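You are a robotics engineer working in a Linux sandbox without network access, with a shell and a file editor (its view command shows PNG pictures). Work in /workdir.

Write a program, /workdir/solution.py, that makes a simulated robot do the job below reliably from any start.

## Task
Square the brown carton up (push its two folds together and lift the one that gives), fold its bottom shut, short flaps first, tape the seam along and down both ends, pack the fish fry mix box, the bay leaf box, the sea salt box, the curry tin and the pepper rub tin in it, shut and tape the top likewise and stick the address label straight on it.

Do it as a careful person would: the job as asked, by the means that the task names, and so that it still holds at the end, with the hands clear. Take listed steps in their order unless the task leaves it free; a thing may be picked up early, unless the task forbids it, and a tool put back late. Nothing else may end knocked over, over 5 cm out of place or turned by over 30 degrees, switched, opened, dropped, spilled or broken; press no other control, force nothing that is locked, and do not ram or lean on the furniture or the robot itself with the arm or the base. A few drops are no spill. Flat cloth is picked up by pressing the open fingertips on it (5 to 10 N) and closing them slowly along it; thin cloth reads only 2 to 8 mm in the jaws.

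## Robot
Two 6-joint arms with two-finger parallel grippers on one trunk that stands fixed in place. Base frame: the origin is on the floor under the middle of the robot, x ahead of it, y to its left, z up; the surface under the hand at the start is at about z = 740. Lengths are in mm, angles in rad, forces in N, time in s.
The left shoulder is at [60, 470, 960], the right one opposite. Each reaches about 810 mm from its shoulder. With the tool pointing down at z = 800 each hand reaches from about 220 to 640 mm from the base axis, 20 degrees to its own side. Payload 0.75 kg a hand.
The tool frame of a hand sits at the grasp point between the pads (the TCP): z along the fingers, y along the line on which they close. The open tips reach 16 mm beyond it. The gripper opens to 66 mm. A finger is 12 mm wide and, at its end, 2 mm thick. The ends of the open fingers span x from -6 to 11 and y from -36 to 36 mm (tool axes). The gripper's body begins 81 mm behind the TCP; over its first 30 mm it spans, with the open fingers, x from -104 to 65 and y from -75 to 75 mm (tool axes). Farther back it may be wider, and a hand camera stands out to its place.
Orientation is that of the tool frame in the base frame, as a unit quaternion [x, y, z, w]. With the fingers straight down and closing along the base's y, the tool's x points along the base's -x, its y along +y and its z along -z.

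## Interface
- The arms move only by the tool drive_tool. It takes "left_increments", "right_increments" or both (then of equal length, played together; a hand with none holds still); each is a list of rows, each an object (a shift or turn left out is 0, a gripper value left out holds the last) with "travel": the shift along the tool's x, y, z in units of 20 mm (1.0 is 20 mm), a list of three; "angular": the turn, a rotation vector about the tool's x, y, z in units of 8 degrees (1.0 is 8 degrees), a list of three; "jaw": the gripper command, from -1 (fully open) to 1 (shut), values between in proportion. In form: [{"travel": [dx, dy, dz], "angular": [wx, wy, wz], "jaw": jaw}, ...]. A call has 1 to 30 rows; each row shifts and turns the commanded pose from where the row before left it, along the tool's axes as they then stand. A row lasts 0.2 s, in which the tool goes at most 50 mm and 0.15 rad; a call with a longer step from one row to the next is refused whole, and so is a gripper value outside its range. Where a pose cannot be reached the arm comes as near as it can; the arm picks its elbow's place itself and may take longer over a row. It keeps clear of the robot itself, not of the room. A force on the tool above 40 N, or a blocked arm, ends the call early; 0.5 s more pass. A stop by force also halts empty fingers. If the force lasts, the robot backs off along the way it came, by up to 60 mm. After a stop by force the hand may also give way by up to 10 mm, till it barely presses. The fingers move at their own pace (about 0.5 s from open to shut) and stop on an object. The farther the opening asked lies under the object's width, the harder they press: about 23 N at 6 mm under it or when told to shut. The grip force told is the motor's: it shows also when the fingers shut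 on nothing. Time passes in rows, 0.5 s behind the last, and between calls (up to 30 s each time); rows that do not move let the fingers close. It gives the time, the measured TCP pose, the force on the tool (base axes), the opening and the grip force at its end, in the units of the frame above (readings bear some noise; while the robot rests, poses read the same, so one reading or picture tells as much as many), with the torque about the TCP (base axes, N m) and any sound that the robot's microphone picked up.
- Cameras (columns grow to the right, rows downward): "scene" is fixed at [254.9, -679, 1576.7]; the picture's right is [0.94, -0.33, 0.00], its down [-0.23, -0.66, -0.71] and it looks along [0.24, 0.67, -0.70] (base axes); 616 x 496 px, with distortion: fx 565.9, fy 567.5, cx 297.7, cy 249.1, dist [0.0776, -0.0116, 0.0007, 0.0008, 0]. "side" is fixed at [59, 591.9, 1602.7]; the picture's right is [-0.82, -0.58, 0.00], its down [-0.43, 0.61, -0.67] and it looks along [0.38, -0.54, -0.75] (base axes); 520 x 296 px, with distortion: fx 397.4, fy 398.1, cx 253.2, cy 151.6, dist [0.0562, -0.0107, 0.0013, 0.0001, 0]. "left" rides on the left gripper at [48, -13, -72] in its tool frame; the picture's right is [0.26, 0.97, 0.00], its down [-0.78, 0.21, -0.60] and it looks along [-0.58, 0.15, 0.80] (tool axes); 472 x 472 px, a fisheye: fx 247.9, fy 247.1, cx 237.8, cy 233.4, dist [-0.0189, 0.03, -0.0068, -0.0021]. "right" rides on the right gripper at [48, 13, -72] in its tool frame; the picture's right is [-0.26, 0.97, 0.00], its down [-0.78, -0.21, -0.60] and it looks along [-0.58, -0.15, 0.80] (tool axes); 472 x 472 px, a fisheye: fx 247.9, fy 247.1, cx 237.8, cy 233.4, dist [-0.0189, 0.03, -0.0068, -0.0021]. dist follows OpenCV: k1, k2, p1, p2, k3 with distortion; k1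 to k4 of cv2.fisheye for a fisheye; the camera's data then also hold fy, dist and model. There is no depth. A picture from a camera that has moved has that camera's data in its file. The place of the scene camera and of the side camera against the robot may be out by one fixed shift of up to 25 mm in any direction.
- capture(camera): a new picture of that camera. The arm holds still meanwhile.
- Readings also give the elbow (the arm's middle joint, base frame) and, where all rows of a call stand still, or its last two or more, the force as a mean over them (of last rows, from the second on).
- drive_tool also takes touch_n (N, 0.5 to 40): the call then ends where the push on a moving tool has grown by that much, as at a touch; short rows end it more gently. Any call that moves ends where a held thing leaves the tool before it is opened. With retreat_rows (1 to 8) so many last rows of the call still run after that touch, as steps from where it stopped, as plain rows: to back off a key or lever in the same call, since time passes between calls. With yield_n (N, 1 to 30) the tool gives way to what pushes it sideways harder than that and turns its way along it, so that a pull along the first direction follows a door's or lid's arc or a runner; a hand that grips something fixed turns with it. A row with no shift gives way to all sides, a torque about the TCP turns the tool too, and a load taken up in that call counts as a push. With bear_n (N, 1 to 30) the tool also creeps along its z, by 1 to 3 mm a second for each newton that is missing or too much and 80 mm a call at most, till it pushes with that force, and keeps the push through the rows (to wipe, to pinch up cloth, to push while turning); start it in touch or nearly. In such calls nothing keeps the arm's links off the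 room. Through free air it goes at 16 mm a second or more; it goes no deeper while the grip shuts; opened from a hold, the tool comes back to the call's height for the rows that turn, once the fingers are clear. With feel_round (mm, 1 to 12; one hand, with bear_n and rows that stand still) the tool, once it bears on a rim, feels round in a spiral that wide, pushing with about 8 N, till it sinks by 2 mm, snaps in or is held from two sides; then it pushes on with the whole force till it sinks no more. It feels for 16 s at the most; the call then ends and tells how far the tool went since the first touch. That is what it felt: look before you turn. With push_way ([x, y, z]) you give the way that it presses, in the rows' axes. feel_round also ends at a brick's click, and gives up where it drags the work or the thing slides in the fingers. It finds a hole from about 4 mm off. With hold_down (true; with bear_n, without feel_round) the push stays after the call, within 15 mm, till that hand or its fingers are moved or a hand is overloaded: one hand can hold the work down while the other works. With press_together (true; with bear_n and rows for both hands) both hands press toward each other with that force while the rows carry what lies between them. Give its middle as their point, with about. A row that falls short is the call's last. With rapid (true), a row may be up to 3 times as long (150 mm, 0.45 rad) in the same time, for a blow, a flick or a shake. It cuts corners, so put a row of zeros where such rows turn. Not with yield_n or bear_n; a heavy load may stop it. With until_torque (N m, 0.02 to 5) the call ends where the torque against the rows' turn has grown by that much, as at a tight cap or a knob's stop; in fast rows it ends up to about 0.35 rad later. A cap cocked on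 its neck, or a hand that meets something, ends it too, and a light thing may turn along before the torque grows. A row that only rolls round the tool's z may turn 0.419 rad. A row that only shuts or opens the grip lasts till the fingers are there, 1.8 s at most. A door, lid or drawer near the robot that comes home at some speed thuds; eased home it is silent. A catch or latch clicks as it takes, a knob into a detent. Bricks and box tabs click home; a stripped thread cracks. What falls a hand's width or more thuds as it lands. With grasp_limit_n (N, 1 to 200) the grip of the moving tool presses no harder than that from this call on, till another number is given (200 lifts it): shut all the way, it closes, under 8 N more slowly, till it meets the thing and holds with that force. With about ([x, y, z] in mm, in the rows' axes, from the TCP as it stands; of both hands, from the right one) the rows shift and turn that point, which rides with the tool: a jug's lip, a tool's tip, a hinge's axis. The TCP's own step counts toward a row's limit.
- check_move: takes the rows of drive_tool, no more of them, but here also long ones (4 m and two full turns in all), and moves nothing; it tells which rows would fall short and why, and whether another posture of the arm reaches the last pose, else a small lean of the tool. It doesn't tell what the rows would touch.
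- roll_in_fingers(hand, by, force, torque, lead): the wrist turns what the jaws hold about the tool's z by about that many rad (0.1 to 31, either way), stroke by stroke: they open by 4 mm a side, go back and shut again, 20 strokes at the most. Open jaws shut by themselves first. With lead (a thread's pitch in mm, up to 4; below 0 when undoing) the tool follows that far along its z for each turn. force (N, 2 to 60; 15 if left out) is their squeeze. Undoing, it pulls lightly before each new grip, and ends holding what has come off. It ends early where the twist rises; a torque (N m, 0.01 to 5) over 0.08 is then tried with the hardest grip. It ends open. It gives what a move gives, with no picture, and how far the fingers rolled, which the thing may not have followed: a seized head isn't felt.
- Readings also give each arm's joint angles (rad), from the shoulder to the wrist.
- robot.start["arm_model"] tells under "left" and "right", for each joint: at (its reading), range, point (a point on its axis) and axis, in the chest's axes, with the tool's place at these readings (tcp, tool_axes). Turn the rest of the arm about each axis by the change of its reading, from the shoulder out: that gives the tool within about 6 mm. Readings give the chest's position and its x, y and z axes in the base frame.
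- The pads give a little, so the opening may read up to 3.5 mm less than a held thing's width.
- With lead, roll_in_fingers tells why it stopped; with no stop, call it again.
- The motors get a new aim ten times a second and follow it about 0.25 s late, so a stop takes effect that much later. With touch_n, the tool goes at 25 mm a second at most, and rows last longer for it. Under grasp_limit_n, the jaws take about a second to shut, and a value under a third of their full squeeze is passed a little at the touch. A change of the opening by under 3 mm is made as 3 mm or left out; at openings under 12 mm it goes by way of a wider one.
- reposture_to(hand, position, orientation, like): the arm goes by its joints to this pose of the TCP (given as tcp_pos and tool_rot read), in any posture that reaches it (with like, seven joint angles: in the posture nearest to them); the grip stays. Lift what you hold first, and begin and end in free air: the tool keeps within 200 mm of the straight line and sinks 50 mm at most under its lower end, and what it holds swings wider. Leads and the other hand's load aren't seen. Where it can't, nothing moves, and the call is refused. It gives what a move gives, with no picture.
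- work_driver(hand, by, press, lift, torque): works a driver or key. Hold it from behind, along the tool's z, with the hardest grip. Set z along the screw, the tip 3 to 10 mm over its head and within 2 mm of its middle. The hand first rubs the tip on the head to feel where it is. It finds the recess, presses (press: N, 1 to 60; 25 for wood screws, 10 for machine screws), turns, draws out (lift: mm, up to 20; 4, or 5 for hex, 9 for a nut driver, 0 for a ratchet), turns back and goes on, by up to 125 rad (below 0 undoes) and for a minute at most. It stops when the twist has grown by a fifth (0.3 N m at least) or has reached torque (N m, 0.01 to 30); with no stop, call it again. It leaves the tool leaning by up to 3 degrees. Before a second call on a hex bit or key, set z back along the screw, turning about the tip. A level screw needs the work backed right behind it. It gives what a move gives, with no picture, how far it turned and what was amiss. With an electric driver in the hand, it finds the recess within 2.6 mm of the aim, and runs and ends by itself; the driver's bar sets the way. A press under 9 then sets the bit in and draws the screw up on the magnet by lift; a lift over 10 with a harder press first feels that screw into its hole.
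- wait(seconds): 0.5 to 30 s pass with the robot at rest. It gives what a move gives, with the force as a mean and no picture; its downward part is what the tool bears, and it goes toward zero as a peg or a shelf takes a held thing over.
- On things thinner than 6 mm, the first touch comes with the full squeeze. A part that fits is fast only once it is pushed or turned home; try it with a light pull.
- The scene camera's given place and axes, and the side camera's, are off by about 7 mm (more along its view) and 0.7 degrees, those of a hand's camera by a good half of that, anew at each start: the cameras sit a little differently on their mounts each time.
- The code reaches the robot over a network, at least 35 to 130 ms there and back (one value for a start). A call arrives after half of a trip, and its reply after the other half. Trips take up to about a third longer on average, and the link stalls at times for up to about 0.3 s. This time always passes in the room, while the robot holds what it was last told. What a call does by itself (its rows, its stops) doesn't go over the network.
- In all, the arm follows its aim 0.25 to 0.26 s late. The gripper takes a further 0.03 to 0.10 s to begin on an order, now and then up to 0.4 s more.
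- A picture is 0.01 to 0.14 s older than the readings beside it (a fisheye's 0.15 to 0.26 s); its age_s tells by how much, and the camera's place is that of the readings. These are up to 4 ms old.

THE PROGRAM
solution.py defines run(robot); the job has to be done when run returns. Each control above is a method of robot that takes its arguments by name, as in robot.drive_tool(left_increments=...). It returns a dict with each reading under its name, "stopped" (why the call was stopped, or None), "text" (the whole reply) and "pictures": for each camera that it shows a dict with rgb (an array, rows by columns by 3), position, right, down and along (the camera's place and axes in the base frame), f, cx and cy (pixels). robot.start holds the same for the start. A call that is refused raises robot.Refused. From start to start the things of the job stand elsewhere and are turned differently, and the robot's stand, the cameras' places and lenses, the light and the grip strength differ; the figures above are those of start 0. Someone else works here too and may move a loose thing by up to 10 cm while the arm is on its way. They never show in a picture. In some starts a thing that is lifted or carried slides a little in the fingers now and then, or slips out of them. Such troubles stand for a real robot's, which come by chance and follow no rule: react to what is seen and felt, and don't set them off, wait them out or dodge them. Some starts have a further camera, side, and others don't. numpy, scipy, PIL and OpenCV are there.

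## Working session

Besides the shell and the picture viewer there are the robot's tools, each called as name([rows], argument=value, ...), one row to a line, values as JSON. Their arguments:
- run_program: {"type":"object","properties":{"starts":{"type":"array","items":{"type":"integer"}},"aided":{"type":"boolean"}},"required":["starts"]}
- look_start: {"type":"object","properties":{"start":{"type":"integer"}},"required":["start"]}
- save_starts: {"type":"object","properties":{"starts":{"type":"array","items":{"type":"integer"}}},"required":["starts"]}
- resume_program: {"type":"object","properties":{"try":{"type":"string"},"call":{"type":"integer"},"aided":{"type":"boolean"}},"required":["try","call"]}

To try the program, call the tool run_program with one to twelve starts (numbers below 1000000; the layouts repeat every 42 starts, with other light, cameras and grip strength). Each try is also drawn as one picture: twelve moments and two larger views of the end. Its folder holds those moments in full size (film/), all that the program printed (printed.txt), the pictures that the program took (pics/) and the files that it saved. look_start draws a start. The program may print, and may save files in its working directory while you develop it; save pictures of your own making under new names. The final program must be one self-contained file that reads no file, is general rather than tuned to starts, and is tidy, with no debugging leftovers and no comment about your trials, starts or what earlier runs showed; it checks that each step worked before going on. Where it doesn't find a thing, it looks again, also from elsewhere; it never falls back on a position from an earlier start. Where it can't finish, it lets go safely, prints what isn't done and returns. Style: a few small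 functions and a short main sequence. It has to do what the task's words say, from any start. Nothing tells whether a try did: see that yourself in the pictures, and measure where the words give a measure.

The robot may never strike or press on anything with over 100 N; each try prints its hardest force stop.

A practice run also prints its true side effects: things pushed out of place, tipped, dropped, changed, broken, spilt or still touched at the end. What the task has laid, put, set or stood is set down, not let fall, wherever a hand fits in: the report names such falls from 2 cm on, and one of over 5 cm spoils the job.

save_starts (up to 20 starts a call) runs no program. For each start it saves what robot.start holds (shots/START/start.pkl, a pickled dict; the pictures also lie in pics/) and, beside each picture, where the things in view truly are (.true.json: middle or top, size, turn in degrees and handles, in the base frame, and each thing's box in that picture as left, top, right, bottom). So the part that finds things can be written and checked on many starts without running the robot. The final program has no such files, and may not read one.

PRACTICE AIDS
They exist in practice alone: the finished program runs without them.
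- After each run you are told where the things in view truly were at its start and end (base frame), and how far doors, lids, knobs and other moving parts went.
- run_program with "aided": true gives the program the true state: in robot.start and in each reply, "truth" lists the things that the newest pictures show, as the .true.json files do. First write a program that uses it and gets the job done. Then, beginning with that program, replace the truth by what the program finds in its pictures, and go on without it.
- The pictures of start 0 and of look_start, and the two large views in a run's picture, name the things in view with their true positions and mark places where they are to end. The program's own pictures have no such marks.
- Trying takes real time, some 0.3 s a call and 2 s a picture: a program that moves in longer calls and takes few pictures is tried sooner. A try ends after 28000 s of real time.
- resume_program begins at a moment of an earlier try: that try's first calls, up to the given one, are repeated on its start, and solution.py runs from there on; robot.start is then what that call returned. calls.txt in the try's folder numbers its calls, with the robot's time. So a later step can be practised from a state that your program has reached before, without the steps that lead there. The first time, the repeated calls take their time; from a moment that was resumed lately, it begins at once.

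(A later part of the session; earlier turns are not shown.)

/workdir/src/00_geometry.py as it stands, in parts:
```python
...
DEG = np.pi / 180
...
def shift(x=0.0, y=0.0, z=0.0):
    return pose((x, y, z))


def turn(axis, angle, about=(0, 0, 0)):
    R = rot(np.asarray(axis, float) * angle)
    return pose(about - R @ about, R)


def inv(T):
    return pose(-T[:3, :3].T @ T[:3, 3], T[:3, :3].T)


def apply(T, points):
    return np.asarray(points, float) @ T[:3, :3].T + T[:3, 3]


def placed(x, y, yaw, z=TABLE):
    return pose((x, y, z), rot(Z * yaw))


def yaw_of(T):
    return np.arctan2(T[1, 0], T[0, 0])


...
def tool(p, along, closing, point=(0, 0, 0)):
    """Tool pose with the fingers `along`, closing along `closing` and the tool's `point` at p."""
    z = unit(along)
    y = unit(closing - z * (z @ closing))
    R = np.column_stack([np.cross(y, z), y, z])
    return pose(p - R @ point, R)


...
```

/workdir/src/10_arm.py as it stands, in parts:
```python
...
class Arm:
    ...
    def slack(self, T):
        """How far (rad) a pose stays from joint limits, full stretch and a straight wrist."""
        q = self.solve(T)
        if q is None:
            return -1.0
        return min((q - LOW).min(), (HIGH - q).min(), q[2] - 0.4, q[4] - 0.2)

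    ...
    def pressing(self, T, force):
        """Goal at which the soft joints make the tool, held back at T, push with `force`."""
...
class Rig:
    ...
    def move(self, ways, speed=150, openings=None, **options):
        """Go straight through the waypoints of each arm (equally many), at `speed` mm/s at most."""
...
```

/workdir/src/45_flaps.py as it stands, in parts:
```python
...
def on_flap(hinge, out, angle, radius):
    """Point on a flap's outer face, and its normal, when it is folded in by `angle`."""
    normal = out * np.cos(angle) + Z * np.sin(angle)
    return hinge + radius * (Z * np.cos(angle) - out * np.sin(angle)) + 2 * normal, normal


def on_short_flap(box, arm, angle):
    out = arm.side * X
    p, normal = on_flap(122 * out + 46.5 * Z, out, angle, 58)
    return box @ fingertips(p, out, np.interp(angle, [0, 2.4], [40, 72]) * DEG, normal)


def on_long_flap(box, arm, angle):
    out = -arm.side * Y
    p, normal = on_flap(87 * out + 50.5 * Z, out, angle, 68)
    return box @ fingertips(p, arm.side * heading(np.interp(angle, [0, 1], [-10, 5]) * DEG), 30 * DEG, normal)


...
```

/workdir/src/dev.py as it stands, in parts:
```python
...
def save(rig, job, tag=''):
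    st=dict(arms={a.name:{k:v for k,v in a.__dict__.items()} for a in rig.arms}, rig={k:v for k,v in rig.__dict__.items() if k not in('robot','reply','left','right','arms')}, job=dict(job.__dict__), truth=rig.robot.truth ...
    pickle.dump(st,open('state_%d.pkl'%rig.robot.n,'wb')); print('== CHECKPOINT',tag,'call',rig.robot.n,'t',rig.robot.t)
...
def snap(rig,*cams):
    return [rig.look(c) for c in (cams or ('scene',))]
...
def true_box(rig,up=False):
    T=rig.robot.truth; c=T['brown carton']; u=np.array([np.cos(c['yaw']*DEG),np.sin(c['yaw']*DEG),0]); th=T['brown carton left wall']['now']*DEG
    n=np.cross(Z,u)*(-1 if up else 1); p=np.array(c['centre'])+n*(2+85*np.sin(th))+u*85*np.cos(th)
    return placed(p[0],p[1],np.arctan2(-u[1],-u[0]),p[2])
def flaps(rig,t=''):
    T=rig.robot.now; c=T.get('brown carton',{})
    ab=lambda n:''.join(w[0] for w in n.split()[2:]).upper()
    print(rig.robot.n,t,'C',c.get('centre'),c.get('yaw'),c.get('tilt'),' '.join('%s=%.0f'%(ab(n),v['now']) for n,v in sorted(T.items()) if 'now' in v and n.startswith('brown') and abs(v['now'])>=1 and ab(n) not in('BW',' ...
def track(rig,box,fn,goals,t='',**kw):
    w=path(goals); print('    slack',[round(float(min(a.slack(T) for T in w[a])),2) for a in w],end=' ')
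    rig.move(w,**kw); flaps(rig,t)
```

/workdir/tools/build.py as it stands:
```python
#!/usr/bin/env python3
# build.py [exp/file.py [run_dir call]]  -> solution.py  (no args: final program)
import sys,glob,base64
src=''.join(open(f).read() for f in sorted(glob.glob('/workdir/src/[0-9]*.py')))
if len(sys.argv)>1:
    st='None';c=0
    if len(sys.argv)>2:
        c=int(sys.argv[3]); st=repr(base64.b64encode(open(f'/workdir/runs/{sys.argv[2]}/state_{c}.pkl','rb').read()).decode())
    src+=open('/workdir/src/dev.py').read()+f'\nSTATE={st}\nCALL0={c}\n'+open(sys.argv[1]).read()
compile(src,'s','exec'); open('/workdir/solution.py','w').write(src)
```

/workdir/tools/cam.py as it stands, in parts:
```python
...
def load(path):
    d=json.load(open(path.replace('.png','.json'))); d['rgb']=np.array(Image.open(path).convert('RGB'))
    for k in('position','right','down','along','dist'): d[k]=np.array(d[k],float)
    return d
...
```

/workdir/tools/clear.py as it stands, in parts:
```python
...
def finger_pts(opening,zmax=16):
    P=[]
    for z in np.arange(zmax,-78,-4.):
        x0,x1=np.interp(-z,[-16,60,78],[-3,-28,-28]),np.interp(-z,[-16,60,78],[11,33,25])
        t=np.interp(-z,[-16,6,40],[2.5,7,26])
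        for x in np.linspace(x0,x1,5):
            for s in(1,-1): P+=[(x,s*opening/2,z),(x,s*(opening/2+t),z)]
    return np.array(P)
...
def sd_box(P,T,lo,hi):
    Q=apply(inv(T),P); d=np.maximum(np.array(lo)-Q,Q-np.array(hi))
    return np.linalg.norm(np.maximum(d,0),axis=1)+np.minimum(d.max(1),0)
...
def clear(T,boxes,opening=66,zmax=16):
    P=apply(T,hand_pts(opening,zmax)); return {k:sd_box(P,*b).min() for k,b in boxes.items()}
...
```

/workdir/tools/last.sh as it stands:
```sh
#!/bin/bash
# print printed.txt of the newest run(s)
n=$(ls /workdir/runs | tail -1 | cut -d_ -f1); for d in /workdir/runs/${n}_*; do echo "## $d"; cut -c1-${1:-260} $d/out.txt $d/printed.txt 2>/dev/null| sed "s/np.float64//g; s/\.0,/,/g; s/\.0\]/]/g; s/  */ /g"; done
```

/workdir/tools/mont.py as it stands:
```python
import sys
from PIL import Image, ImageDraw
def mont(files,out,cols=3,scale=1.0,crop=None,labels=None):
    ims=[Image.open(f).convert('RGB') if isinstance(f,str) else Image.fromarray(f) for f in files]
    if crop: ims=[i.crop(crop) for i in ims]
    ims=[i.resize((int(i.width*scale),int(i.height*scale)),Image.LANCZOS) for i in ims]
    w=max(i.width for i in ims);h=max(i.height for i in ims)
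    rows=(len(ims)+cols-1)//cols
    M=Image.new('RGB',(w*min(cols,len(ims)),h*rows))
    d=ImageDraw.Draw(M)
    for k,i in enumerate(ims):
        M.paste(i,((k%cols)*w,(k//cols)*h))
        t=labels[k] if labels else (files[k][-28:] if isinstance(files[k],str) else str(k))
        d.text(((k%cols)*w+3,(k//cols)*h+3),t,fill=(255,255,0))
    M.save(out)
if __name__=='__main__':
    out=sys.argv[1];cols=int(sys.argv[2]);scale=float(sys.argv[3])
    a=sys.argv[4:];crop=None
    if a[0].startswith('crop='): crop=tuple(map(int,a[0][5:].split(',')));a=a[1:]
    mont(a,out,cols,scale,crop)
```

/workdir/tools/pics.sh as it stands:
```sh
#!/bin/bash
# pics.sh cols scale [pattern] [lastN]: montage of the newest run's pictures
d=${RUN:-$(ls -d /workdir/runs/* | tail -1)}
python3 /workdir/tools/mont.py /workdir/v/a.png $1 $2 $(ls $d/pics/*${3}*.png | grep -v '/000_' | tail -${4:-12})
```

```bash
cd /workdir; cat > /tmp/a.py <<'E'
exec(open('tools/lib.py').read()); exec(open('tools/clear.py').read())
def straddle(box,arm,p,e,roll,hand):
    # hand=+1: own long flap at box -y*side
    out=arm.side*X
    T=tool(np.array(p)*[arm.side,-hand*arm.side,1],-out*np.cos(e)-Z*np.sin(e),np.cross(Z,out))
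    return box@T@turn(Z,hand*roll)@shift(-4,-34*hand,-16)
I=np.eye(4)
def parts(hand):
    F=finger_pts(66); return F[F[:,1]*hand>0],F[F[:,1]*hand<0],_body
def longbox(hand,phi): s=-hand; return (shift(0,s*87,50.5)@turn(X,s*phi*DEG),(-118,-2,0),(118,2,85))
def analyse(p,e,roll,hand=1):
    T=straddle(I,AL,p,e*DEG,roll*DEG,hand); A,B,body=[apply(T,P) for P in parts(hand)]
    phi=0
    # largest angle at which B still overlaps/behind
    for f in np.arange(0,96,1.):
        Q=apply(inv(longbox(hand,f)[0]),B); m=(abs(Q[:,0])<118)&(Q[:,2]<85)&(Q[:,2]>0)
        if not m.any() or (Q[m,1]*-hand).min()>=2: phi=f;break
    Q=apply(inv(longbox(hand,phi)[0]),B); m=(abs(Q[:,0])<118)&(Q[:,2]<85)&(Q[:,2]>0)
    c=Q[m][(Q[m,1]*-hand).argmin()] if m.any() else None
    lb=longbox(hand,phi); wall=(I,(120,-85,-50),(124,85,48.5)); ob=longbox(-hand,phi)
    print(p,e,roll,'phi',phi,'contact',None if c is None else c.round(),'A-long %.0f body-long %.0f A-hinge %.0f body-wall %.0f other %.0f'%(sd_box(A,*lb).min(),sd_box(body,*lb).min(),sd_box(A,*wall).min(),sd_box(body,*wall).min(),sd_box(np.vstack([A,B,body]),*ob).min()))
for e in (22,30):
  for r in (0,20,40,60,75,90,105): analyse((92,40,44),e,r)
  for x,z in((105,47),(120,51),(135,51),(140,30),(140,0)): analyse((x,40,z),e,90)
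for hand in(1,-1):
 for e in (22,30,40):
  for az in(90,103,115,125):
    B=placed(420,-90,az*DEG,875.5)
    print(hand,e,az,[[round(float(a.slack(straddle(B,a,p,e*DEG,r*DEG,hand))),2) for p,r in(((160,40,100),0),((92,40,44),0),((92,40,44),90),((140,40,0),90))] for a in(AL,AR)])
E
python3 /tmp/a.py
```

```text
(92, 40, 44) 22 0 phi 0.0 contact [ 93. -20.   3.] A-long 44 body-long 24 A-hinge -1 body-wall 61 other 98
(92, 40, 44) 22 20 phi 0.0 contact [117.  -9.  48.] A-long 40 body-long 22 A-hinge -2 body-wall 61 other 96
(92, 40, 44) 22 40 phi 10.0 contact [118.  -2.  69.] A-long 35 body-long 23 A-hinge -2 body-wall 60 other 83
(92, 40, 44) 22 60 phi 25.0 contact [114.  -3.  84.] A-long 28 body-long 24 A-hinge -1 body-wall 56 other 55
(92, 40, 44) 22 75 phi 36.0 contact [67. -3. 66.] A-long 21 body-long 29 A-hinge -2 body-wall 53 other 38
(92, 40, 44) 22 90 phi 46.0 contact [67. -2. 77.] A-long 14 body-long 34 A-hinge -1 body-wall 50 other 30
(92, 40, 44) 22 105 phi 52.0 contact [68. -3. 84.] A-long 8 body-long 39 A-hinge -2 body-wall 47 other 26
(105, 40, 47) 22 90 phi 45.0 contact [80. -3. 80.] A-long 18 body-long 46 A-hinge 0 body-wall 62 other 42
(120, 40, 51) 22 90 phi 43.0 contact [95. -3. 83.] A-long 24 body-long 60 A-hinge 1 body-wall 76 other 53
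(135, 40, 51) 22 90 phi 43.0 contact [110.  -3.  83.] A-long 31 body-long 74 A-hinge 11 body-wall 89 other 57
(140, 40, 30) 22 90 phi 55.0 contact [115.  -3.  68.] A-long 43 body-long 74 A-hinge 16 body-wall 86 other 46
(140, 40, 0) 22 90 phi 80.0 contact [115.  -2.  55.] A-long 58 body-long 74 A-hinge 16 body-wall 75 other 34
(92, 40, 44) 30 0 phi 0.0 contact [ 91. -20.   3.] A-long 44 body-long 11 A-hinge -0 body-wall 63 other 94
(92, 40, 44) 30 20 phi 0.0 contact [115.  -8.  57.] A-long 39 body-long 11 A-hinge -1 body-wall 63 other 94
(92, 40, 44) 30 40 phi 11.0 contact [116.  -3.  81.] A-long 34 body-long 12 A-hinge -1 body-wall 63 other 78
(92, 40, 44) 30 60 phi 25.0 contact [61. -2. 51.] A-long 25 body-long 18 A-hinge -1 body-wall 60 other 48
(92, 40, 44) 30 75 phi 38.0 contact [59. -3. 63.] A-long 17 body-long 23 A-hinge -1 body-wall 56 other 30
(92, 40, 44) 30 90 phi 48.0 contact [59. -2. 75.] A-long 9 body-long 28 A-hinge 1 body-wall 52 other 23
(92, 40, 44) 30 105 phi 56.0 contact [60. -3. 83.] A-long 2 body-long 33 A-hinge -1 body-wall 48 other 27
(105, 40, 47) 30 90 phi 47.0 contact [72. -3. 77.] A-long 15 body-long 39 A-hinge 2 body-wall 63 other 36
(120, 40, 51) 30 90 phi 45.0 contact [86. -3. 80.] A-long 22 body-long 53 A-hinge 1 body-wall 77 other 50
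(135, 40, 51) 30 90 phi 45.0 contact [102.  -3.  80.] A-long 30 body-long 65 A-hinge 11 body-wall 89 other 53
(140, 40, 30) 30 90 phi 57.0 contact [106.  -2.  66.] A-long 42 body-long 64 A-hinge 16 body-wall 83 other 42
(140, 40, 0) 30 90 phi 85.0 contact [106.  -3.  54.] A-long 55 body-long 67 A-hinge 16 body-wall 68 other 31
1 22 90 [[0.67, 0.48, 0.6, 0.59], [0.81, 0.81, 0.61, 0.8]]
1 22 103 [[0.57, 0.48, 0.41, 0.52], [0.71, 0.86, 0.55, 0.7]]
1 22 115 [[0.33, 0.31, 0.2, 0.37], [0.51, 0.71, 0.51, 0.6]]
1 22 125 [[0.18, 0.19, 0.05, 0.01], [0.33, 0.53, 0.46, 0.44]]
1 30 90 [[0.69, 0.51, 0.6, 0.61], [0.85, 0.77, 0.43, 0.65]]
1 30 103 [[0.51, 0.41, 0.35, 0.4], [0.78, 0.93, 0.43, 0.59]]
1 30 115 [[0.22, 0.17, 0.08, 0.18], [0.57, 0.78, 0.43, 0.55]]
1 30 125 [[-0.04, 0.02, -0.12, 0.07], [0.39, 0.61, 0.42, 0.5]]
1 40 90 [[0.7, 0.51, 0.57, 0.62], [0.91, 0.67, 0.17, 0.42]]
1 40 103 [[0.52, 0.41, 0.4, 0.34], [0.86, 0.91, 0.26, 0.44]]
1 40 115 [[0.24, 0.15, 0.16, 0.07], [0.65, 0.85, 0.31, 0.46]]
1 40 125 [[0.03, -0.06, 0.03, -0.16], [0.46, 0.7, 0.35, 0.46]]
-1 22 90 [[0.67, 0.58, 0.43, 0.66], [0.8, 0.67, 0.81, 0.74]]
-1 22 103 [[0.36, 0.36, 0.31, 0.46], [0.55, 0.48, 0.63, 0.55]]
-1 22 115 [[0.05, 0.0, 0.13, 0.16], [0.21, 0.25, 0.44, 0.33]]
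-1 22 125 [[0.23, 0.26, 0.14, 0.29], [-1.0, -1.0, 0.21, 0.03]]
-1 30 90 [[0.59, 0.47, 0.14, 0.43], [0.84, 0.72, 0.84, 0.79]]
-1 30 103 [[0.23, 0.19, 0.19, 0.28], [0.59, 0.52, 0.67, 0.6]]
-1 30 115 [[-0.08, 0.01, -0.08, 0.1], [0.19, 0.3, 0.48, 0.39]]
-1 30 125 [[0.07, 0.07, -0.04, 0.11], [-1.0, -1.0, 0.27, 0.12]]
-1 40 90 [[0.56, 0.42, 0.08, 0.06], [0.88, 0.76, 0.82, 0.83]]
-1 40 103 [[0.23, 0.12, 0.23, -0.02], [0.62, 0.57, 0.7, 0.64]]
-1 40 115 [[-0.01, -0.1, 0.04, -0.11], [0.15, 0.34, 0.52, 0.45]]
-1 40 125 [[0.11, 0.03, 0.08, -0.05], [-1.0, -1.0, 0.32, 0.21]]
```

```bash
cd /workdir; cat >> src/45_flaps.py <<'E'


def astride(box, arm, x, z, roll):
    """Open hand at its end of the box: one fingertip at (x, z) over the short flap, the other outside a long flap."""
    out = arm.side * X
    T = tool(np.array([arm.side * x, -arm.side * 40, z]), -out * np.cos(24 * DEG) - Z * np.sin(24 * DEG), np.cross(Z, out))
    return box @ T @ turn(Z, roll * DEG) @ shift(-4, -34, -16)
E
cat > exp/fl4.py <<'E'
def experiment(rig,job):
    L,R=rig.arms; B=true_box(rig)
    go=lambda g,t,**k:track(rig,0,0,g,t,**k)
    short=lambda f:{a:on_short_flap(B,a,f*DEG) for a in rig.arms}
    go([short(-30)],'at'); go([short(f) for f in range(0,91,15)],'short',speed=90); go([short(f) for f in (60,30,0)],'back')
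    B=true_box(rig); print(B[:3,3],yaw_of(B)/DEG); job.box=B; save(rig,job,'squared')
    st=lambda x,z,r:{a:astride(B,a,x,z,r) for a in rig.arms}
    def g(ps,t,**k):
        go([st(*p) for p in ps],t,**k); print('       ',[apply(inv(B)@a.pose,(4,34,16)).round() for a in rig.arms],L.force,R.force)
    g([(150,110,10)],'before',openings={L:66,R:66})
    g([(120,108,10),(100,100,10),(88,80,10),(86,60,15),(92,44,20)],'short',speed=70); snap(rig,'side')
    for r in (45,70,90): g([(92,44,r)],'roll%d'%r,speed=70)
    snap(rig,'side')
    g([(105,48,90),(120,54,90),(138,54,90)],'out',speed=70)
    g([(140,25,90)],'down',speed=70); g([(140,-8,90)],'down',speed=70); snap(rig,'side')
    g([(140,54,90),(170,80,90)],'up',speed=70); snap(rig,'side'); job.box=true_box(rig)
E
python3 tools/build.py exp/fl4.py 039_start27 56
```

```text
(no output)
```

resume_program(try="039_start27", call=56, aided=true)

```text
start 27: the program ran to its end; ended at 108 s after 16 calls; force stops 0; side effects: parcel left bottom is still touched; parcel back bottom is still touched; parcel right bottom is still touched; parcel front bottom is still touched; picture: runs/042_start27/film.png
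truly, at the start (base frame, mm): brown carton middle [395.0, -45.0, 742.0], turned -90.0 degrees; fish fry mix box middle [375.0, 275.0, 772.0], turned 135.0 degrees; brown carton inside top [350.0, -45.0, 828.0], turned -90.0 degrees; bay leaf box middle [482.0, 306.0, 767.0], turned 135.0 degrees; sea salt box middle [483.0, 446.0, 769.0], turned 135.0 degrees; curry tin middle [412.0, 383.0, 772.0], turned 132.0 degrees; pepper rub tin middle [554.0, 368.0, 772.0], turned 132.0 degrees; address label middle [639.0, -430.0, 815.0], turned -90.0 degrees; brown carton front bottom flap middle [301.0, -45.0, 742.0], turned to 0.0 degrees (shut 90.0, open 0.0); brown carton left bottom flap middle [305.0, -10.0, 749.0], turned to 0.0 degrees (shut 90.0, open 0.0); brown carton left wall middle [395.0, -10.0, 749.0], turned to 2.0 degrees (shut 90.0, open 0.0); brown carton back bottom flap middle [301.0, -215.0, 752.0], turned to 0.0 degrees (shut 90.0, open 0.0); brown carton back wall middle [395.0, -215.0, 752.0], turned to 178.0 degrees (shut 90.0, open 0.0); seasoning board middle [445.0, 339.0, 746.0], turned 132.0 degrees; brown carton left top flap middle [485.0, -10.0, 749.0], turned to 0.0 degrees (shut 90.0, open 0.0); brown carton front top flap middle [489.0, -45.0, 742.0], turned to 0.0 degrees (shut 90.0, open 0.0)
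truly, at the end (base frame, mm): brown carton middle [326.0, -124.0, 889.0], turned -64.0 degrees; fish fry mix box middle [375.0, 275.0, 772.0], turned 135.0 degrees; brown carton inside top [405.0, -88.0, 933.0], turned -64.0 degrees; bay leaf box middle [482.0, 306.0, 767.0], turned 135.0 degrees; sea salt box middle [483.0, 446.0, 769.0], turned 135.0 degrees; curry tin middle [412.0, 383.0, 772.0], turned 132.0 degrees; pepper rub tin middle [554.0, 368.0, 772.0], turned 132.0 degrees; address label middle [639.0, -430.0, 815.0], turned -90.0 degrees; brown carton left bottom flap middle [370.0, -15.0, 953.0], turned to 68.9 degrees (shut 90.0, open 0.0); brown carton right bottom flap middle [439.0, -159.0, 938.0], turned to 82.1 degrees (shut 90.0, open 0.0); brown carton back bottom flap middle [480.0, -54.0, 981.0], turned to 6.7 degrees (shut 90.0, open 0.0); brown carton front bottom flap middle [332.0, -125.0, 982.0], turned to 6.5 degrees (shut 90.0, open 0.0); brown carton right wall middle [457.0, -196.0, 884.0], turned to 89.9 degrees (shut 90.0, open 0.0); brown carton left wall middle [351.0, 23.0, 893.0], turned to 89.9 degrees (shut 90.0, open 0.0); brown carton back wall middle [482.0, -49.0, 888.0], turned to 90.1 degrees (shut 90.0, open 0.0); brown carton right top flap middle [455.0, -194.0, 794.0], turned to -0.0 degrees (shut 90.0, open 0.0)
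truly, parts that move: brown carton front bottom flap turns from 90 (shut) to 0 (open) degrees: 0 at the start, -4.9 to 7.6 on the way, 6.5 at the end; brown carton left bottom flap turns from 90 (shut) to 0 (open) degrees: 0 at the start, 0 to 82.1 on the way, 68.9 at the end; brown carton left wall turns from 90 (shut) to 0 (open) degrees: 2 at the start, 2 to 100.7 on the way, 89.9 at the end; brown carton back bottom flap turns from 90 (shut) to 0 (open) degrees: 0 at the start, -5.9 to 9.6 on the way, 6.7 at the end; brown carton back wall turns from 90 (shut) to 0 (open) degrees: 178 at the start, 79.3 to 178 on the way, 90.1 at the end; brown carton left top flap turns from 90 (shut) to 0 (open) degrees: 0 at the start, 0 to 0 on the way, 0 at the end; brown carton front top flap turns from 90 (shut) to 0 (open) degrees: 0 at the start, 0 to 0 on the way, 0 at the end; brown carton right bottom flap turns from 90 (shut) to 0 (open) degrees: -0 at the start, -0 to 85.7 on the way, 82.1 at the end
```

```bash
cd /workdir; tools/last.sh; tools/pics.sh 2 1.2 side 4
```

```text
## /workdir/runs/042_start27
 slack [0.31, 0.82] 57 at C [316, -94, 876] -77.0 90 LW=66
 slack [0.31, 0.85] 58 short C [321, -129, 876] -76.0 90 BBF=-2 FBF=-2 LBF=82 LW=88 RBF=82
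 slack [0.31, 0.85] 59 back C [315, -126, 876] -74.0 90 BBF=-1 FBF=-2 LBF=46 LW=85 RBF=40
[ 400.4 -109.2 876. ] 106.0
== CHECKPOINT squared call 59 t 90.8
 slack [0.41, 0.66] 60 before C [315, -126, 876] -74.0 90 BBF=-1 FBF=-2 LBF=46 LW=85 RBF=40
 [array([151., -41., 117.]), array([-149., 39., 107.])] [ 1.9 -1.1 3.6] [ 7.9 0.3 -1. ]
 slack [0.33, 0.73] 61 short C [319, -126, 876] -74.0 90 BBF=-6 FBF=-5 LBF=62 LW=85 RBF=65
 [array([ 86., -44., 73.]), array([-87., 34., 67.])] [ 1.5 -0.6 13. ] [-0.9 -1.1 17.3]
 slack [0.32, 0.86] 63 roll45 C [325, -126, 876] -75.0 90 BBF=2 FBF=2 LBF=67 LW=88 RBF=68
 [array([ 92., -53., 67.]), array([-97., 34., 59.])] [0.4 4.2 9.6] [-5.4 -8.7 13. ]
 slack [0.3, 0.85] 64 roll70 C [341, -128, 876] -71.0 90 BBF=10 FBF=4 LBF=68 LW=89 RBF=83
 [array([102., -76., 62.]), array([-102., 38., 52.])] [8.6 4.9 7.6] [-11. -13.2 8.4]
 slack [0.28, 0.56] [65] STOPPED stopped in row 5 (right hand): the arm was blocked (hand on something outsi
65 roll90 C [349, -126, 880] -69.0 91 BBF=9 FBF=4 LBF=69 LW=89 RBF=85
 [array([110., -95., 60.]), array([-101., 32., 55.])] [-2.2 0.3 -0.2] [3.9 0.9 0.1]
 slack [0.29, 0.55] [67] STOPPED stopped in row 6 (left hand): the arm was blocked (hand on something outsid
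67 out C [342, -125, 881] -69.0 91 BBF=7 FBF=6 LBF=69 LW=90 RBF=86
 [array([116., -88., 61.]), array([-98., 37., 56.])] [-4.1 3.5 0.2] [-0.5 0.1 0.2]
 slack [0.36, 0.64] [68] STOPPED stopped in row 5 (left hand): the arm was blocked (hand on something outsid
68 down C [333, -127, 878] -65.0 90 BBF=6 FBF=8 LBF=69 LW=90 RBF=85
 [array([127., -70., 61.]), array([-96., 41., 53.])] [-2.7 2.2 -0.9] [ 3.8 0.5 -0.8]
 slack [0.4, 0.73] [69] STOPPED stopped in row 6 (left hand): the arm was blocked (hand on something outsid
69 down C [336, -126, 876] -65.0 90 BBF=7 FBF=6 LBF=69 LW=90 RBF=84
 [array([126., -72., 61.]), array([-96., 38., 52.])] [-1.3 0.7 -1.2] [-0.4 -0.9 0.1]
 slack [0.34, 0.51] [71] STOPPED stopped in row 6 (right hand): the arm was blocked (hand on something outsi
71 up C [326, -125, 889] -64.0 90 BBF=7 FBF=6 LBF=69 LW=90 RBF=82
 [array([130., -61., 75.]), array([-96., 47., 60.])] [-1.2 1.3 2.7] [-1.3 -1.4 0.1]
== CHECKPOINT end call 72 t 107.5
```

View /workdir/v/a.png

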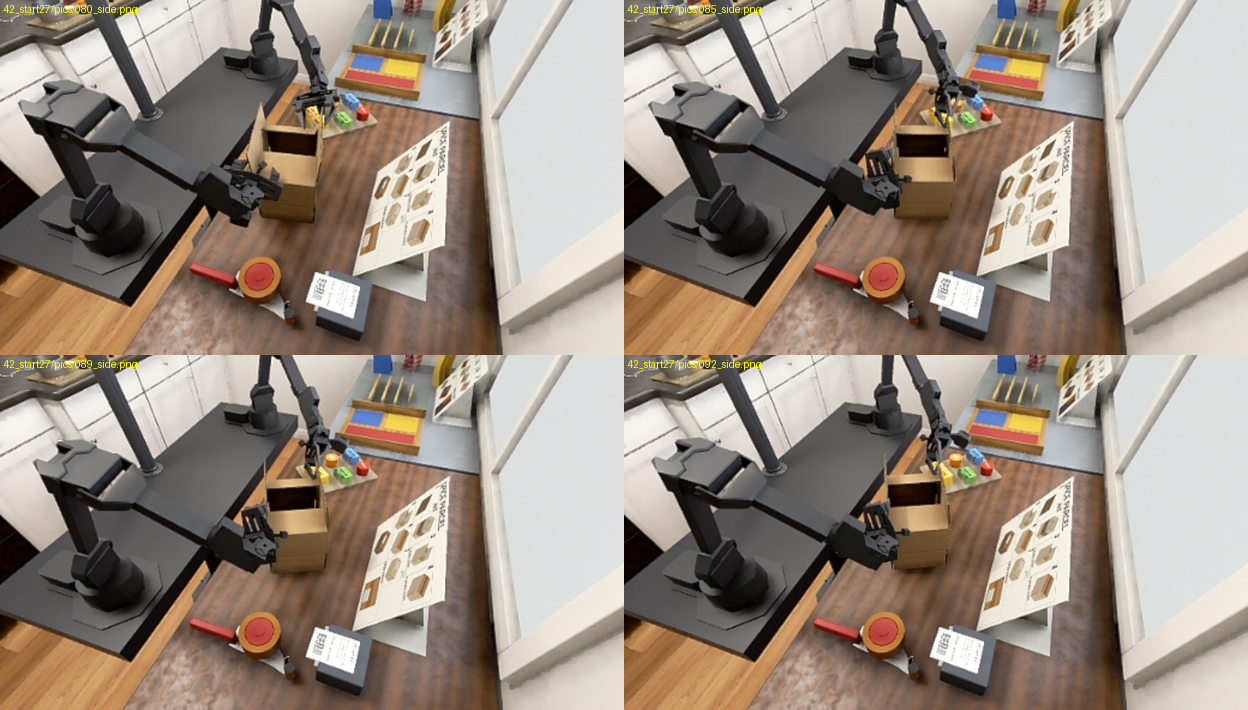

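```bash
cd /workdir; cat > /tmp/a.py <<'E'
exec(open('tools/lib.py').read())
for run in('039_start27','042_start27'):
  print(run)
  for n,name,r in pickle.load(open(f'runs/{run}/log.pkl','rb')):
    if name!='drive_tool' or n<57 or n>66: continue
    s=''
    for a in('left','right'):
        R=Rotation.from_quat(r[a+'_tool_rot']).as_matrix(); F=np.array(r[a+'_contact_force'])@R; M=np.array(r[a+'_torque'])@R*1000
        s+=' | F %s M %s p %s'%(F.round(),M.round(),(np.cross(F,M)/(F@F)).round())
    print(n,s)
E
python3 /tmp/a.py; python3 - <<'E'
from PIL import Image
import glob
fs=sorted(glob.glob('/workdir/runs/042_start27/film/*'));print(fs)
a=Image.open('/workdir/runs/042_start27/pics/080_side.png').crop((150,40,330,200)).resize((1080,960),Image.LANCZOS); a.save('/workdir/v/a.png')
E
```

```text
039_start27
57  | F [-4.  4. -4.] M [35. 25. 43.] p [ 5.  0. -5.] | F [-2.  8.  0.] M [ -1.  47. -74.] p [-8. -2. -1.]
58  | F [-10.   3. -13.] M [-120.  125.  135.] p [ 8. 11. -3.] | F [-8. -0. -7.] M [-103.  149.   36.] p [  9.   9. -11.]
59  | F [-12.   2. -10.] M [-80.  38.  90.] p [ 2.  7. -1.] | F [-6. -8. -4.] M [-12. 101.   8.] p [ 3.  1. -6.]
60  | F [-9.  2. -8.] M [-101.  103.   92.] p [ 7. 11. -5.] | F [-4. -6. -6.] M [183.  77. -41.] p [  9. -16.   9.]
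62  | F [ 8. -3.  7.] M [ -31. -116.  -91.] p [ 9.  4. -8.] | F [1. 8. 1.] M [-87. -36.  47.] p [ 6. -2. 10.]
63  | F [-6.  2. -5.] M [-26. 115.  53.] p [10.  7. -9.] | F [ 1. -1. -5.] M [ 77.  70. -86.] p [ 16. -10.   6.]
64  | F [ 9. -3.  7.] M [-24. -88. -67.] p [ 6.  3. -6.] | F [1. 9. 3.] M [ -68. -100.   84.] p [11. -3.  6.]
65  | F [-2.  1. -4.] M [-49. 157.  33.] p [ 30.  13. -17.] | F [ 3.  3. -6.] M [ 88. 111. -11.] p [12. -9.  3.]
66  | F [ 9. -5.  8.] M [ -12. -125.  -47.] p [ 7.  2. -7.] | F [0. 6. 2.] M [-50. -96.  73.] p [16. -3.  7.]
042_start27
57  | F [-4.  4. -4.] M [ 4.  0. 51.] p [ 5.  4. -0.] | F [-2.  8. -1.] M [ -7.  38. -65.] p [-7. -2. -1.]
58  | F [-10.   2. -10.] M [-133.   85.   96.] p [ 5. 11. -3.] | F [-3. -6. -6.] M [104.  76. -45.] p [ 9. -9.  4.]
59  | F [ 6. -4.  7.] M [ -92. -100.  -49.] p [ 9. -4. -9.] | F [ 2.  4. -0.] M [ -57. -136.   64.] p [10. -5. -2.]
60  | F [ 4. -2. -0.] M [111. -81. -24.] p [ 2.  4. -4.] | F [-1.  8. -2.] M [-61. -99.  88.] p [8. 3. 9.]
61  | F [11. -5. -4.] M [ -74.   20. -420.] p [13. 30. -1.] | F [15. -5. -8.] M [-291.   19. -622.] p [11. 38. -4.]
63  | F [ 4. -6. -7.] M [-315.  202. -623.] p [ 48.  46. -10.] | F [  2. -12. -12.] M [-281.  295. -643.] p [ 40.  16. -10.]
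64  | F [ -6. -10.  -4.] M [ -70.  387. -809.] p [ 62. -31. -20.] | F [-12.  -9. -12.] M [ 320.  849. -990.] p [ 53. -42. -19.]
65  | F [ 2.  1. -1.] M [-194. -108. -358.] p [-102.  158.    8.] | F [ 4.  1. -0.] M [ 277.  171. -330.] p [-23.  72.  18.]
['/workdir/runs/042_start27/film/00_71s.png', '/workdir/runs/042_start27/film/01_77s.png', '/workdir/runs/042_start27/film/02_77s.png', '/workdir/runs/042_start27/film/03_84s.png', '/workdir/runs/042_start27/film/04_89s.png', '/workdir/runs/042_start27/film/05_89s.png', '/workdir/runs/042_start27/film/06_95s.png', '/workdir/runs/042_start27/film/07_95s.png', '/workdir/runs/042_start27/film/08_100s.png', '/workdir/runs/042_start27/film/09_106s.png', '/workdir/runs/042_start27/film/10_106s.png', '/workdir/runs/042_start27/film/11_108s.png']
```

View /workdir/v/a.png

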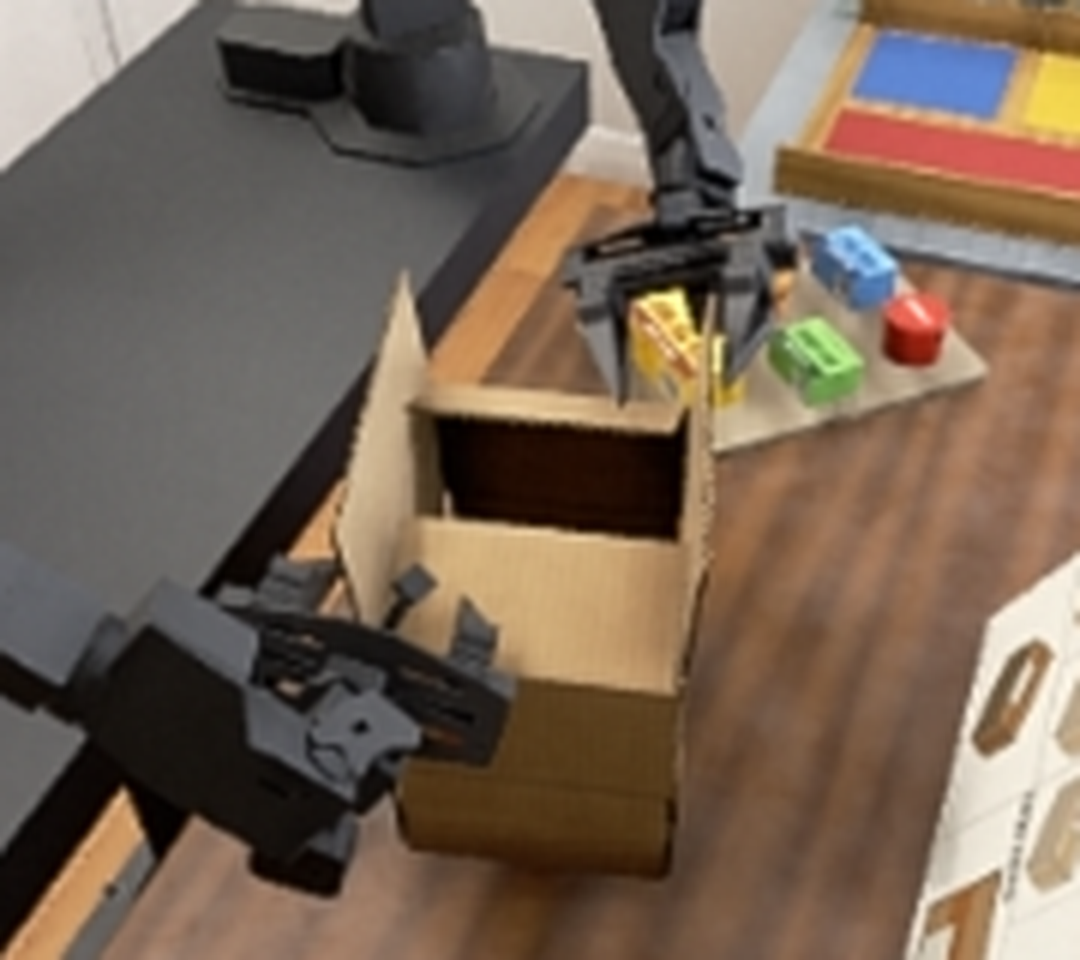

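```bash
cd /workdir; python3 - <<'E'
s=open('src/45_flaps.py').read()
s=s[:s.index('def astride')]+'''def astride(box, arm, x, z, roll, down=0.0, inward=0.0):
    """Open hand at its end of the box: one fingertip at (x, z) over the short flap, the other outside a long flap."""
    out = arm.side * X
    T = tool(np.array([arm.side * x, -arm.side * 40, z]), -out * np.cos(24 * DEG) - Z * np.sin(24 * DEG), np.cross(Z, out))
    return arm.pressing(box @ T @ turn(Z, roll * DEG) @ shift(-4, -34, -16), box[:3, :3] @ (0, arm.side * inward, -down))
'''
open('src/45_flaps.py','w').write(s)
E
cat > exp/fl5.py <<'E'
def experiment(rig,job):
    L,R=rig.arms; B=job.box
    go=lambda g,t,**k:track(rig,0,0,g,t,**k)
    st=lambda *p:{a:astride(B,a,*p) for a in rig.arms}
    def g(ps,t,**k):
        go([st(*p) for p in ps],t,**k); print('       ',[apply(inv(B)@a.pose,(4,34,16)).round() for a in rig.arms],L.force,R.force)
    g([(150,110,10)],'before',openings={L:66,R:66})
    g([(120,102,10),(100,96,10,2),(84,80,10,5),(76,60,15,8),(76,44,20,10)],'short',speed=70)
    g([(80,40,20,14)],'short',speed=70); snap(rig,'side')
    for r in (45,70,90): g([(80+r/9,42,r,16,r/18)],'roll%d'%r,speed=70)
    snap(rig,'side')
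    g([(95,52,90,5,5),(120,56,90,4,5),(138,56,90,4,5)],'out',speed=70)
    g([(140,25,90,6,3)],'down',speed=70); g([(140,-8,90,9,0)],'down',speed=70); snap(rig,'side'); save(rig,job,'shut')
    g([(140,54,90),(170,80,90)],'up',speed=70); snap(rig,'side'); job.box=true_box(rig)
E
python3 tools/build.py exp/fl5.py 042_start27 59
```

```text
(no output)
```

resume_program(try="042_start27", call=59, aided=true)

```text
start 27: the program ran to its end; ended at 109 s after 14 calls; force stops 1, the hardest at 40 N; side effects: none; picture: runs/043_start27/film.png
truly, at the start (base frame, mm): brown carton middle [395.0, -45.0, 742.0], turned -90.0 degrees; fish fry mix box middle [375.0, 275.0, 772.0], turned 135.0 degrees; brown carton inside top [350.0, -45.0, 828.0], turned -90.0 degrees; bay leaf box middle [482.0, 306.0, 767.0], turned 135.0 degrees; sea salt box middle [483.0, 446.0, 769.0], turned 135.0 degrees; curry tin middle [412.0, 383.0, 772.0], turned 132.0 degrees; pepper rub tin middle [554.0, 368.0, 772.0], turned 132.0 degrees; address label middle [639.0, -430.0, 815.0], turned -90.0 degrees; brown carton front bottom flap middle [301.0, -45.0, 742.0], turned to 0.0 degrees (shut 90.0, open 0.0); brown carton left bottom flap middle [305.0, -10.0, 749.0], turned to 0.0 degrees (shut 90.0, open 0.0); brown carton left wall middle [395.0, -10.0, 749.0], turned to 2.0 degrees (shut 90.0, open 0.0); brown carton back bottom flap middle [301.0, -215.0, 752.0], turned to 0.0 degrees (shut 90.0, open 0.0); brown carton back wall middle [395.0, -215.0, 752.0], turned to 178.0 degrees (shut 90.0, open 0.0); seasoning board middle [445.0, 339.0, 746.0], turned 132.0 degrees; brown carton left top flap middle [485.0, -10.0, 749.0], turned to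 0.0 degrees (shut 90.0, open 0.0); brown carton front top flap middle [489.0, -45.0, 742.0], turned to 0.0 degrees (shut 90.0, open 0.0)
truly, at the end (base frame, mm): brown carton middle [321.0, -182.0, 876.0], turned -63.0 degrees; fish fry mix box middle [375.0, 275.0, 772.0], turned 135.0 degrees; brown carton inside top [398.0, -143.0, 921.0], turned -63.0 degrees; bay leaf box middle [482.0, 306.0, 767.0], turned 135.0 degrees; sea salt box middle [483.0, 446.0, 769.0], turned 135.0 degrees; curry tin middle [412.0, 383.0, 772.0], turned 132.0 degrees; pepper rub tin middle [554.0, 368.0, 772.0], turned 132.0 degrees; address label middle [639.0, -430.0, 815.0], turned -90.0 degrees; brown carton right bottom flap middle [434.0, -213.0, 928.0], turned to 83.7 degrees (shut 90.0, open 0.0); brown carton right wall middle [453.0, -252.0, 876.0], turned to 89.8 degrees (shut 90.0, open 0.0); brown carton front bottom flap middle [336.0, -174.0, 967.0], turned to 23.6 degrees (shut 90.0, open 0.0); brown carton left bottom flap middle [363.0, -72.0, 928.0], turned to 84.2 degrees (shut 90.0, open 0.0); brown carton left wall middle [344.0, -34.0, 876.0], turned to 89.8 degrees (shut 90.0, open 0.0); brown carton back bottom flap middle [462.0, -111.0, 967.0], turned to 21.7 degrees (shut 90.0, open 0.0); brown carton right top flap middle [453.0, -252.0, 787.0], turned to -0.0 degrees (shut 90.0, open 0.0); brown carton back wall middle [476.0, -104.0, 876.0], turned to 90.2 degrees (shut 90.0, open 0.0)
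truly, parts that move: brown carton front bottom flap turns from 90 (shut) to 0 (open) degrees: 0 at the start, -2.1 to 49.7 on the way, 23.6 at the end; brown carton left bottom flap turns from 90 (shut) to 0 (open) degrees: 0 at the start, 0 to 90.4 on the way, 84.2 at the end; brown carton left wall turns from 90 (shut) to 0 (open) degrees: 2 at the start, 2 to 100.7 on the way, 89.8 at the end; brown carton back bottom flap turns from 90 (shut) to 0 (open) degrees: 0 at the start, -1.5 to 49.8 on the way, 21.7 at the end; brown carton back wall turns from 90 (shut) to 0 (open) degrees: 178 at the start, 79.3 to 178 on the way, 90.2 at the end; brown carton left top flap turns from 90 (shut) to 0 (open) degrees: 0 at the start, 0 to 0 on the way, 0 at the end; brown carton front top flap turns from 90 (shut) to 0 (open) degrees: 0 at the start, 0 to 0 on the way, 0 at the end; brown carton right bottom flap turns from 90 (shut) to 0 (open) degrees: -0 at the start, -0 to 90.8 on the way, 83.7 at the end
```

```bash
cd /workdir; tools/last.sh; tools/pics.sh 2 1.2 side 4
```

```text
## /workdir/runs/043_start27
 slack [0.41, 0.66] 60 before C [315, -126, 876] -74.0 90 BBF=-1 FBF=-2 LBF=46 LW=85 RBF=40
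 [array([151., -41., 117.]), array([-149., 39., 107.])] [ 0.8 -1.6 3.3] [ 7.4 0.4 -1.6]
 slack [0.31, 0.74] 61 short C [324, -133, 876] -75.0 90 BBF=-1 FBF=-1 LBF=88 LW=88 RBF=90
 [array([ 78., -52., 57.]), array([-79., 33., 53.])] [-8. 13.8 26.8] [ 2.6 -1.6 20.5]
 slack [0.31, 0.88] 62 short C [324, -133, 876] -75.0 90 BBF=-1 FBF=-1 LBF=88 LW=88 RBF=90
 [array([ 78., -52., 57.]), array([-79., 32., 53.])] [-5.9 9.8 34.1] [-4. -0.2 32.2]
 slack [0.3, 0.89] 64 roll45 C [322, -135, 876] -75.0 90 BBF=9 FBF=14 LBF=86 LW=88 RBF=86
 [array([ 77., -40., 58.]), array([-79., 27., 56.])] [-2.8 7.7 36. ] [ 0.4 4.8 31. ]
 slack [0.28, 0.88] 65 roll70 C [318, -136, 876] -77.0 90 BBF=35 FBF=36 LBF=87 LW=89 RBF=87
 [array([ 76., -30., 54.]), array([-85., 27., 52.])] [-2.2 5.9 35.2] [-2.2 3.1 28.2]
 slack [0.27, 0.56] 66 roll90 C [317, -137, 876] -77.0 90 BBF=50 FBF=50 LBF=90 LW=89 RBF=91
 [array([ 77., -23., 49.]), array([-88., 29., 46.])] [-3.4 5. 30.7] [ 0.1 3.5 25.1]
 slack [0.29, 0.54] 68 out C [316, -147, 883] -75.0 90 BBF=22 FBF=42 LBF=87 LW=90 RBF=86
 [array([134., -18., 37.]), array([-136., 37., 53.])] [ 6. -6.7 -2.6] [-2.9 0.3 2.6]
 slack [0.36, 0.64] 69 down C [317, -148, 884] -75.0 90 BBF=22 FBF=48 LBF=87 LW=90 RBF=87
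 [array([139., -26., 12.]), array([-138., 29., 47.])] [ 0.4 -2.4 2.7] [-3.6 -1. 29. ]
 slack [0.38, 0.73] [70] STOPPED stopped in row 4 (right hand): the force on the tool passed its limit at 40
70 down C [320, -146, 883] -75.0 90 BBF=22 FBF=48 LBF=88 LW=90 RBF=87
 [array([145., -30., -14.]), array([-137., 25., 47.])] [ 1.4 -0.1 -5.7] [-0.8 -0.4 1.1]
== CHECKPOINT shut call 71 t 106.5
 slack [0.34, 0.51] 72 up C [321, -182, 876] -63.0 90 BBF=22 FBF=24 LBF=84 LW=90 RBF=84
 [array([167., -38., 84.]), array([-168., 42., 71.])] [ 5.3 -6.1 -2.7] [-0.7 1.1 -4.4]
== CHECKPOINT end call 73 t 108.8
```

View /workdir/v/a.png

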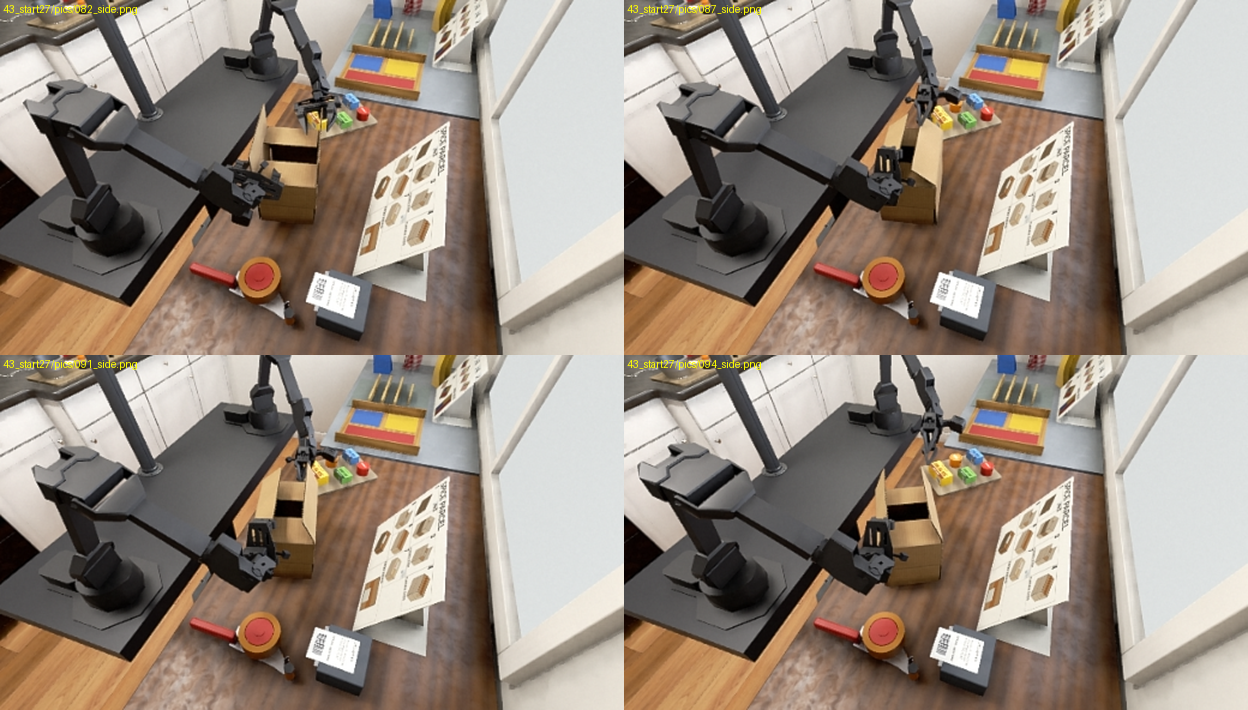

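```bash
cd /workdir; cat > exp/fl6.py <<'E'
def experiment(rig,job):
    L,R=rig.arms; B=job.box
    go=lambda g,t,**k:(track(rig,0,0,g,t,**k),print('      ',L.force,R.force,[apply(inv(B)@a.pose,(4,0,16)).round() for a in rig.arms]))
    def long(f,F=6):
        return {a:a.pressing(on_long_flap(B,a,f*DEG),-F*B[:3,:3]@on_flap(0*Z,-a.side*Y,f*DEG,68)[1]) for a in rig.arms}
    rig.move({a:shift(z=70)@a.goal for a in rig.arms})
    rig.move({a:shift(z=45)@T for a,T in long(0,0).items()},openings={L:0,R:0}); go([long(5,0)],'at')
    for fs in((20,30),(45,),(60,),(75,90)):
        go([long(f) for f in fs],'long %d'%fs[-1],speed=60)
    snap(rig,'side')
    go([long(f,0) for f in (75,60,45,30)],'back',speed=80)
    rig.move({a:shift(z=50,y=a.side*60)@a.goal for a in rig.arms}); snap(rig,'side'); flaps(rig); job.box=true_box(rig)
E
python3 tools/build.py exp/fl6.py 043_start27 73
```

```text
(no output)
```

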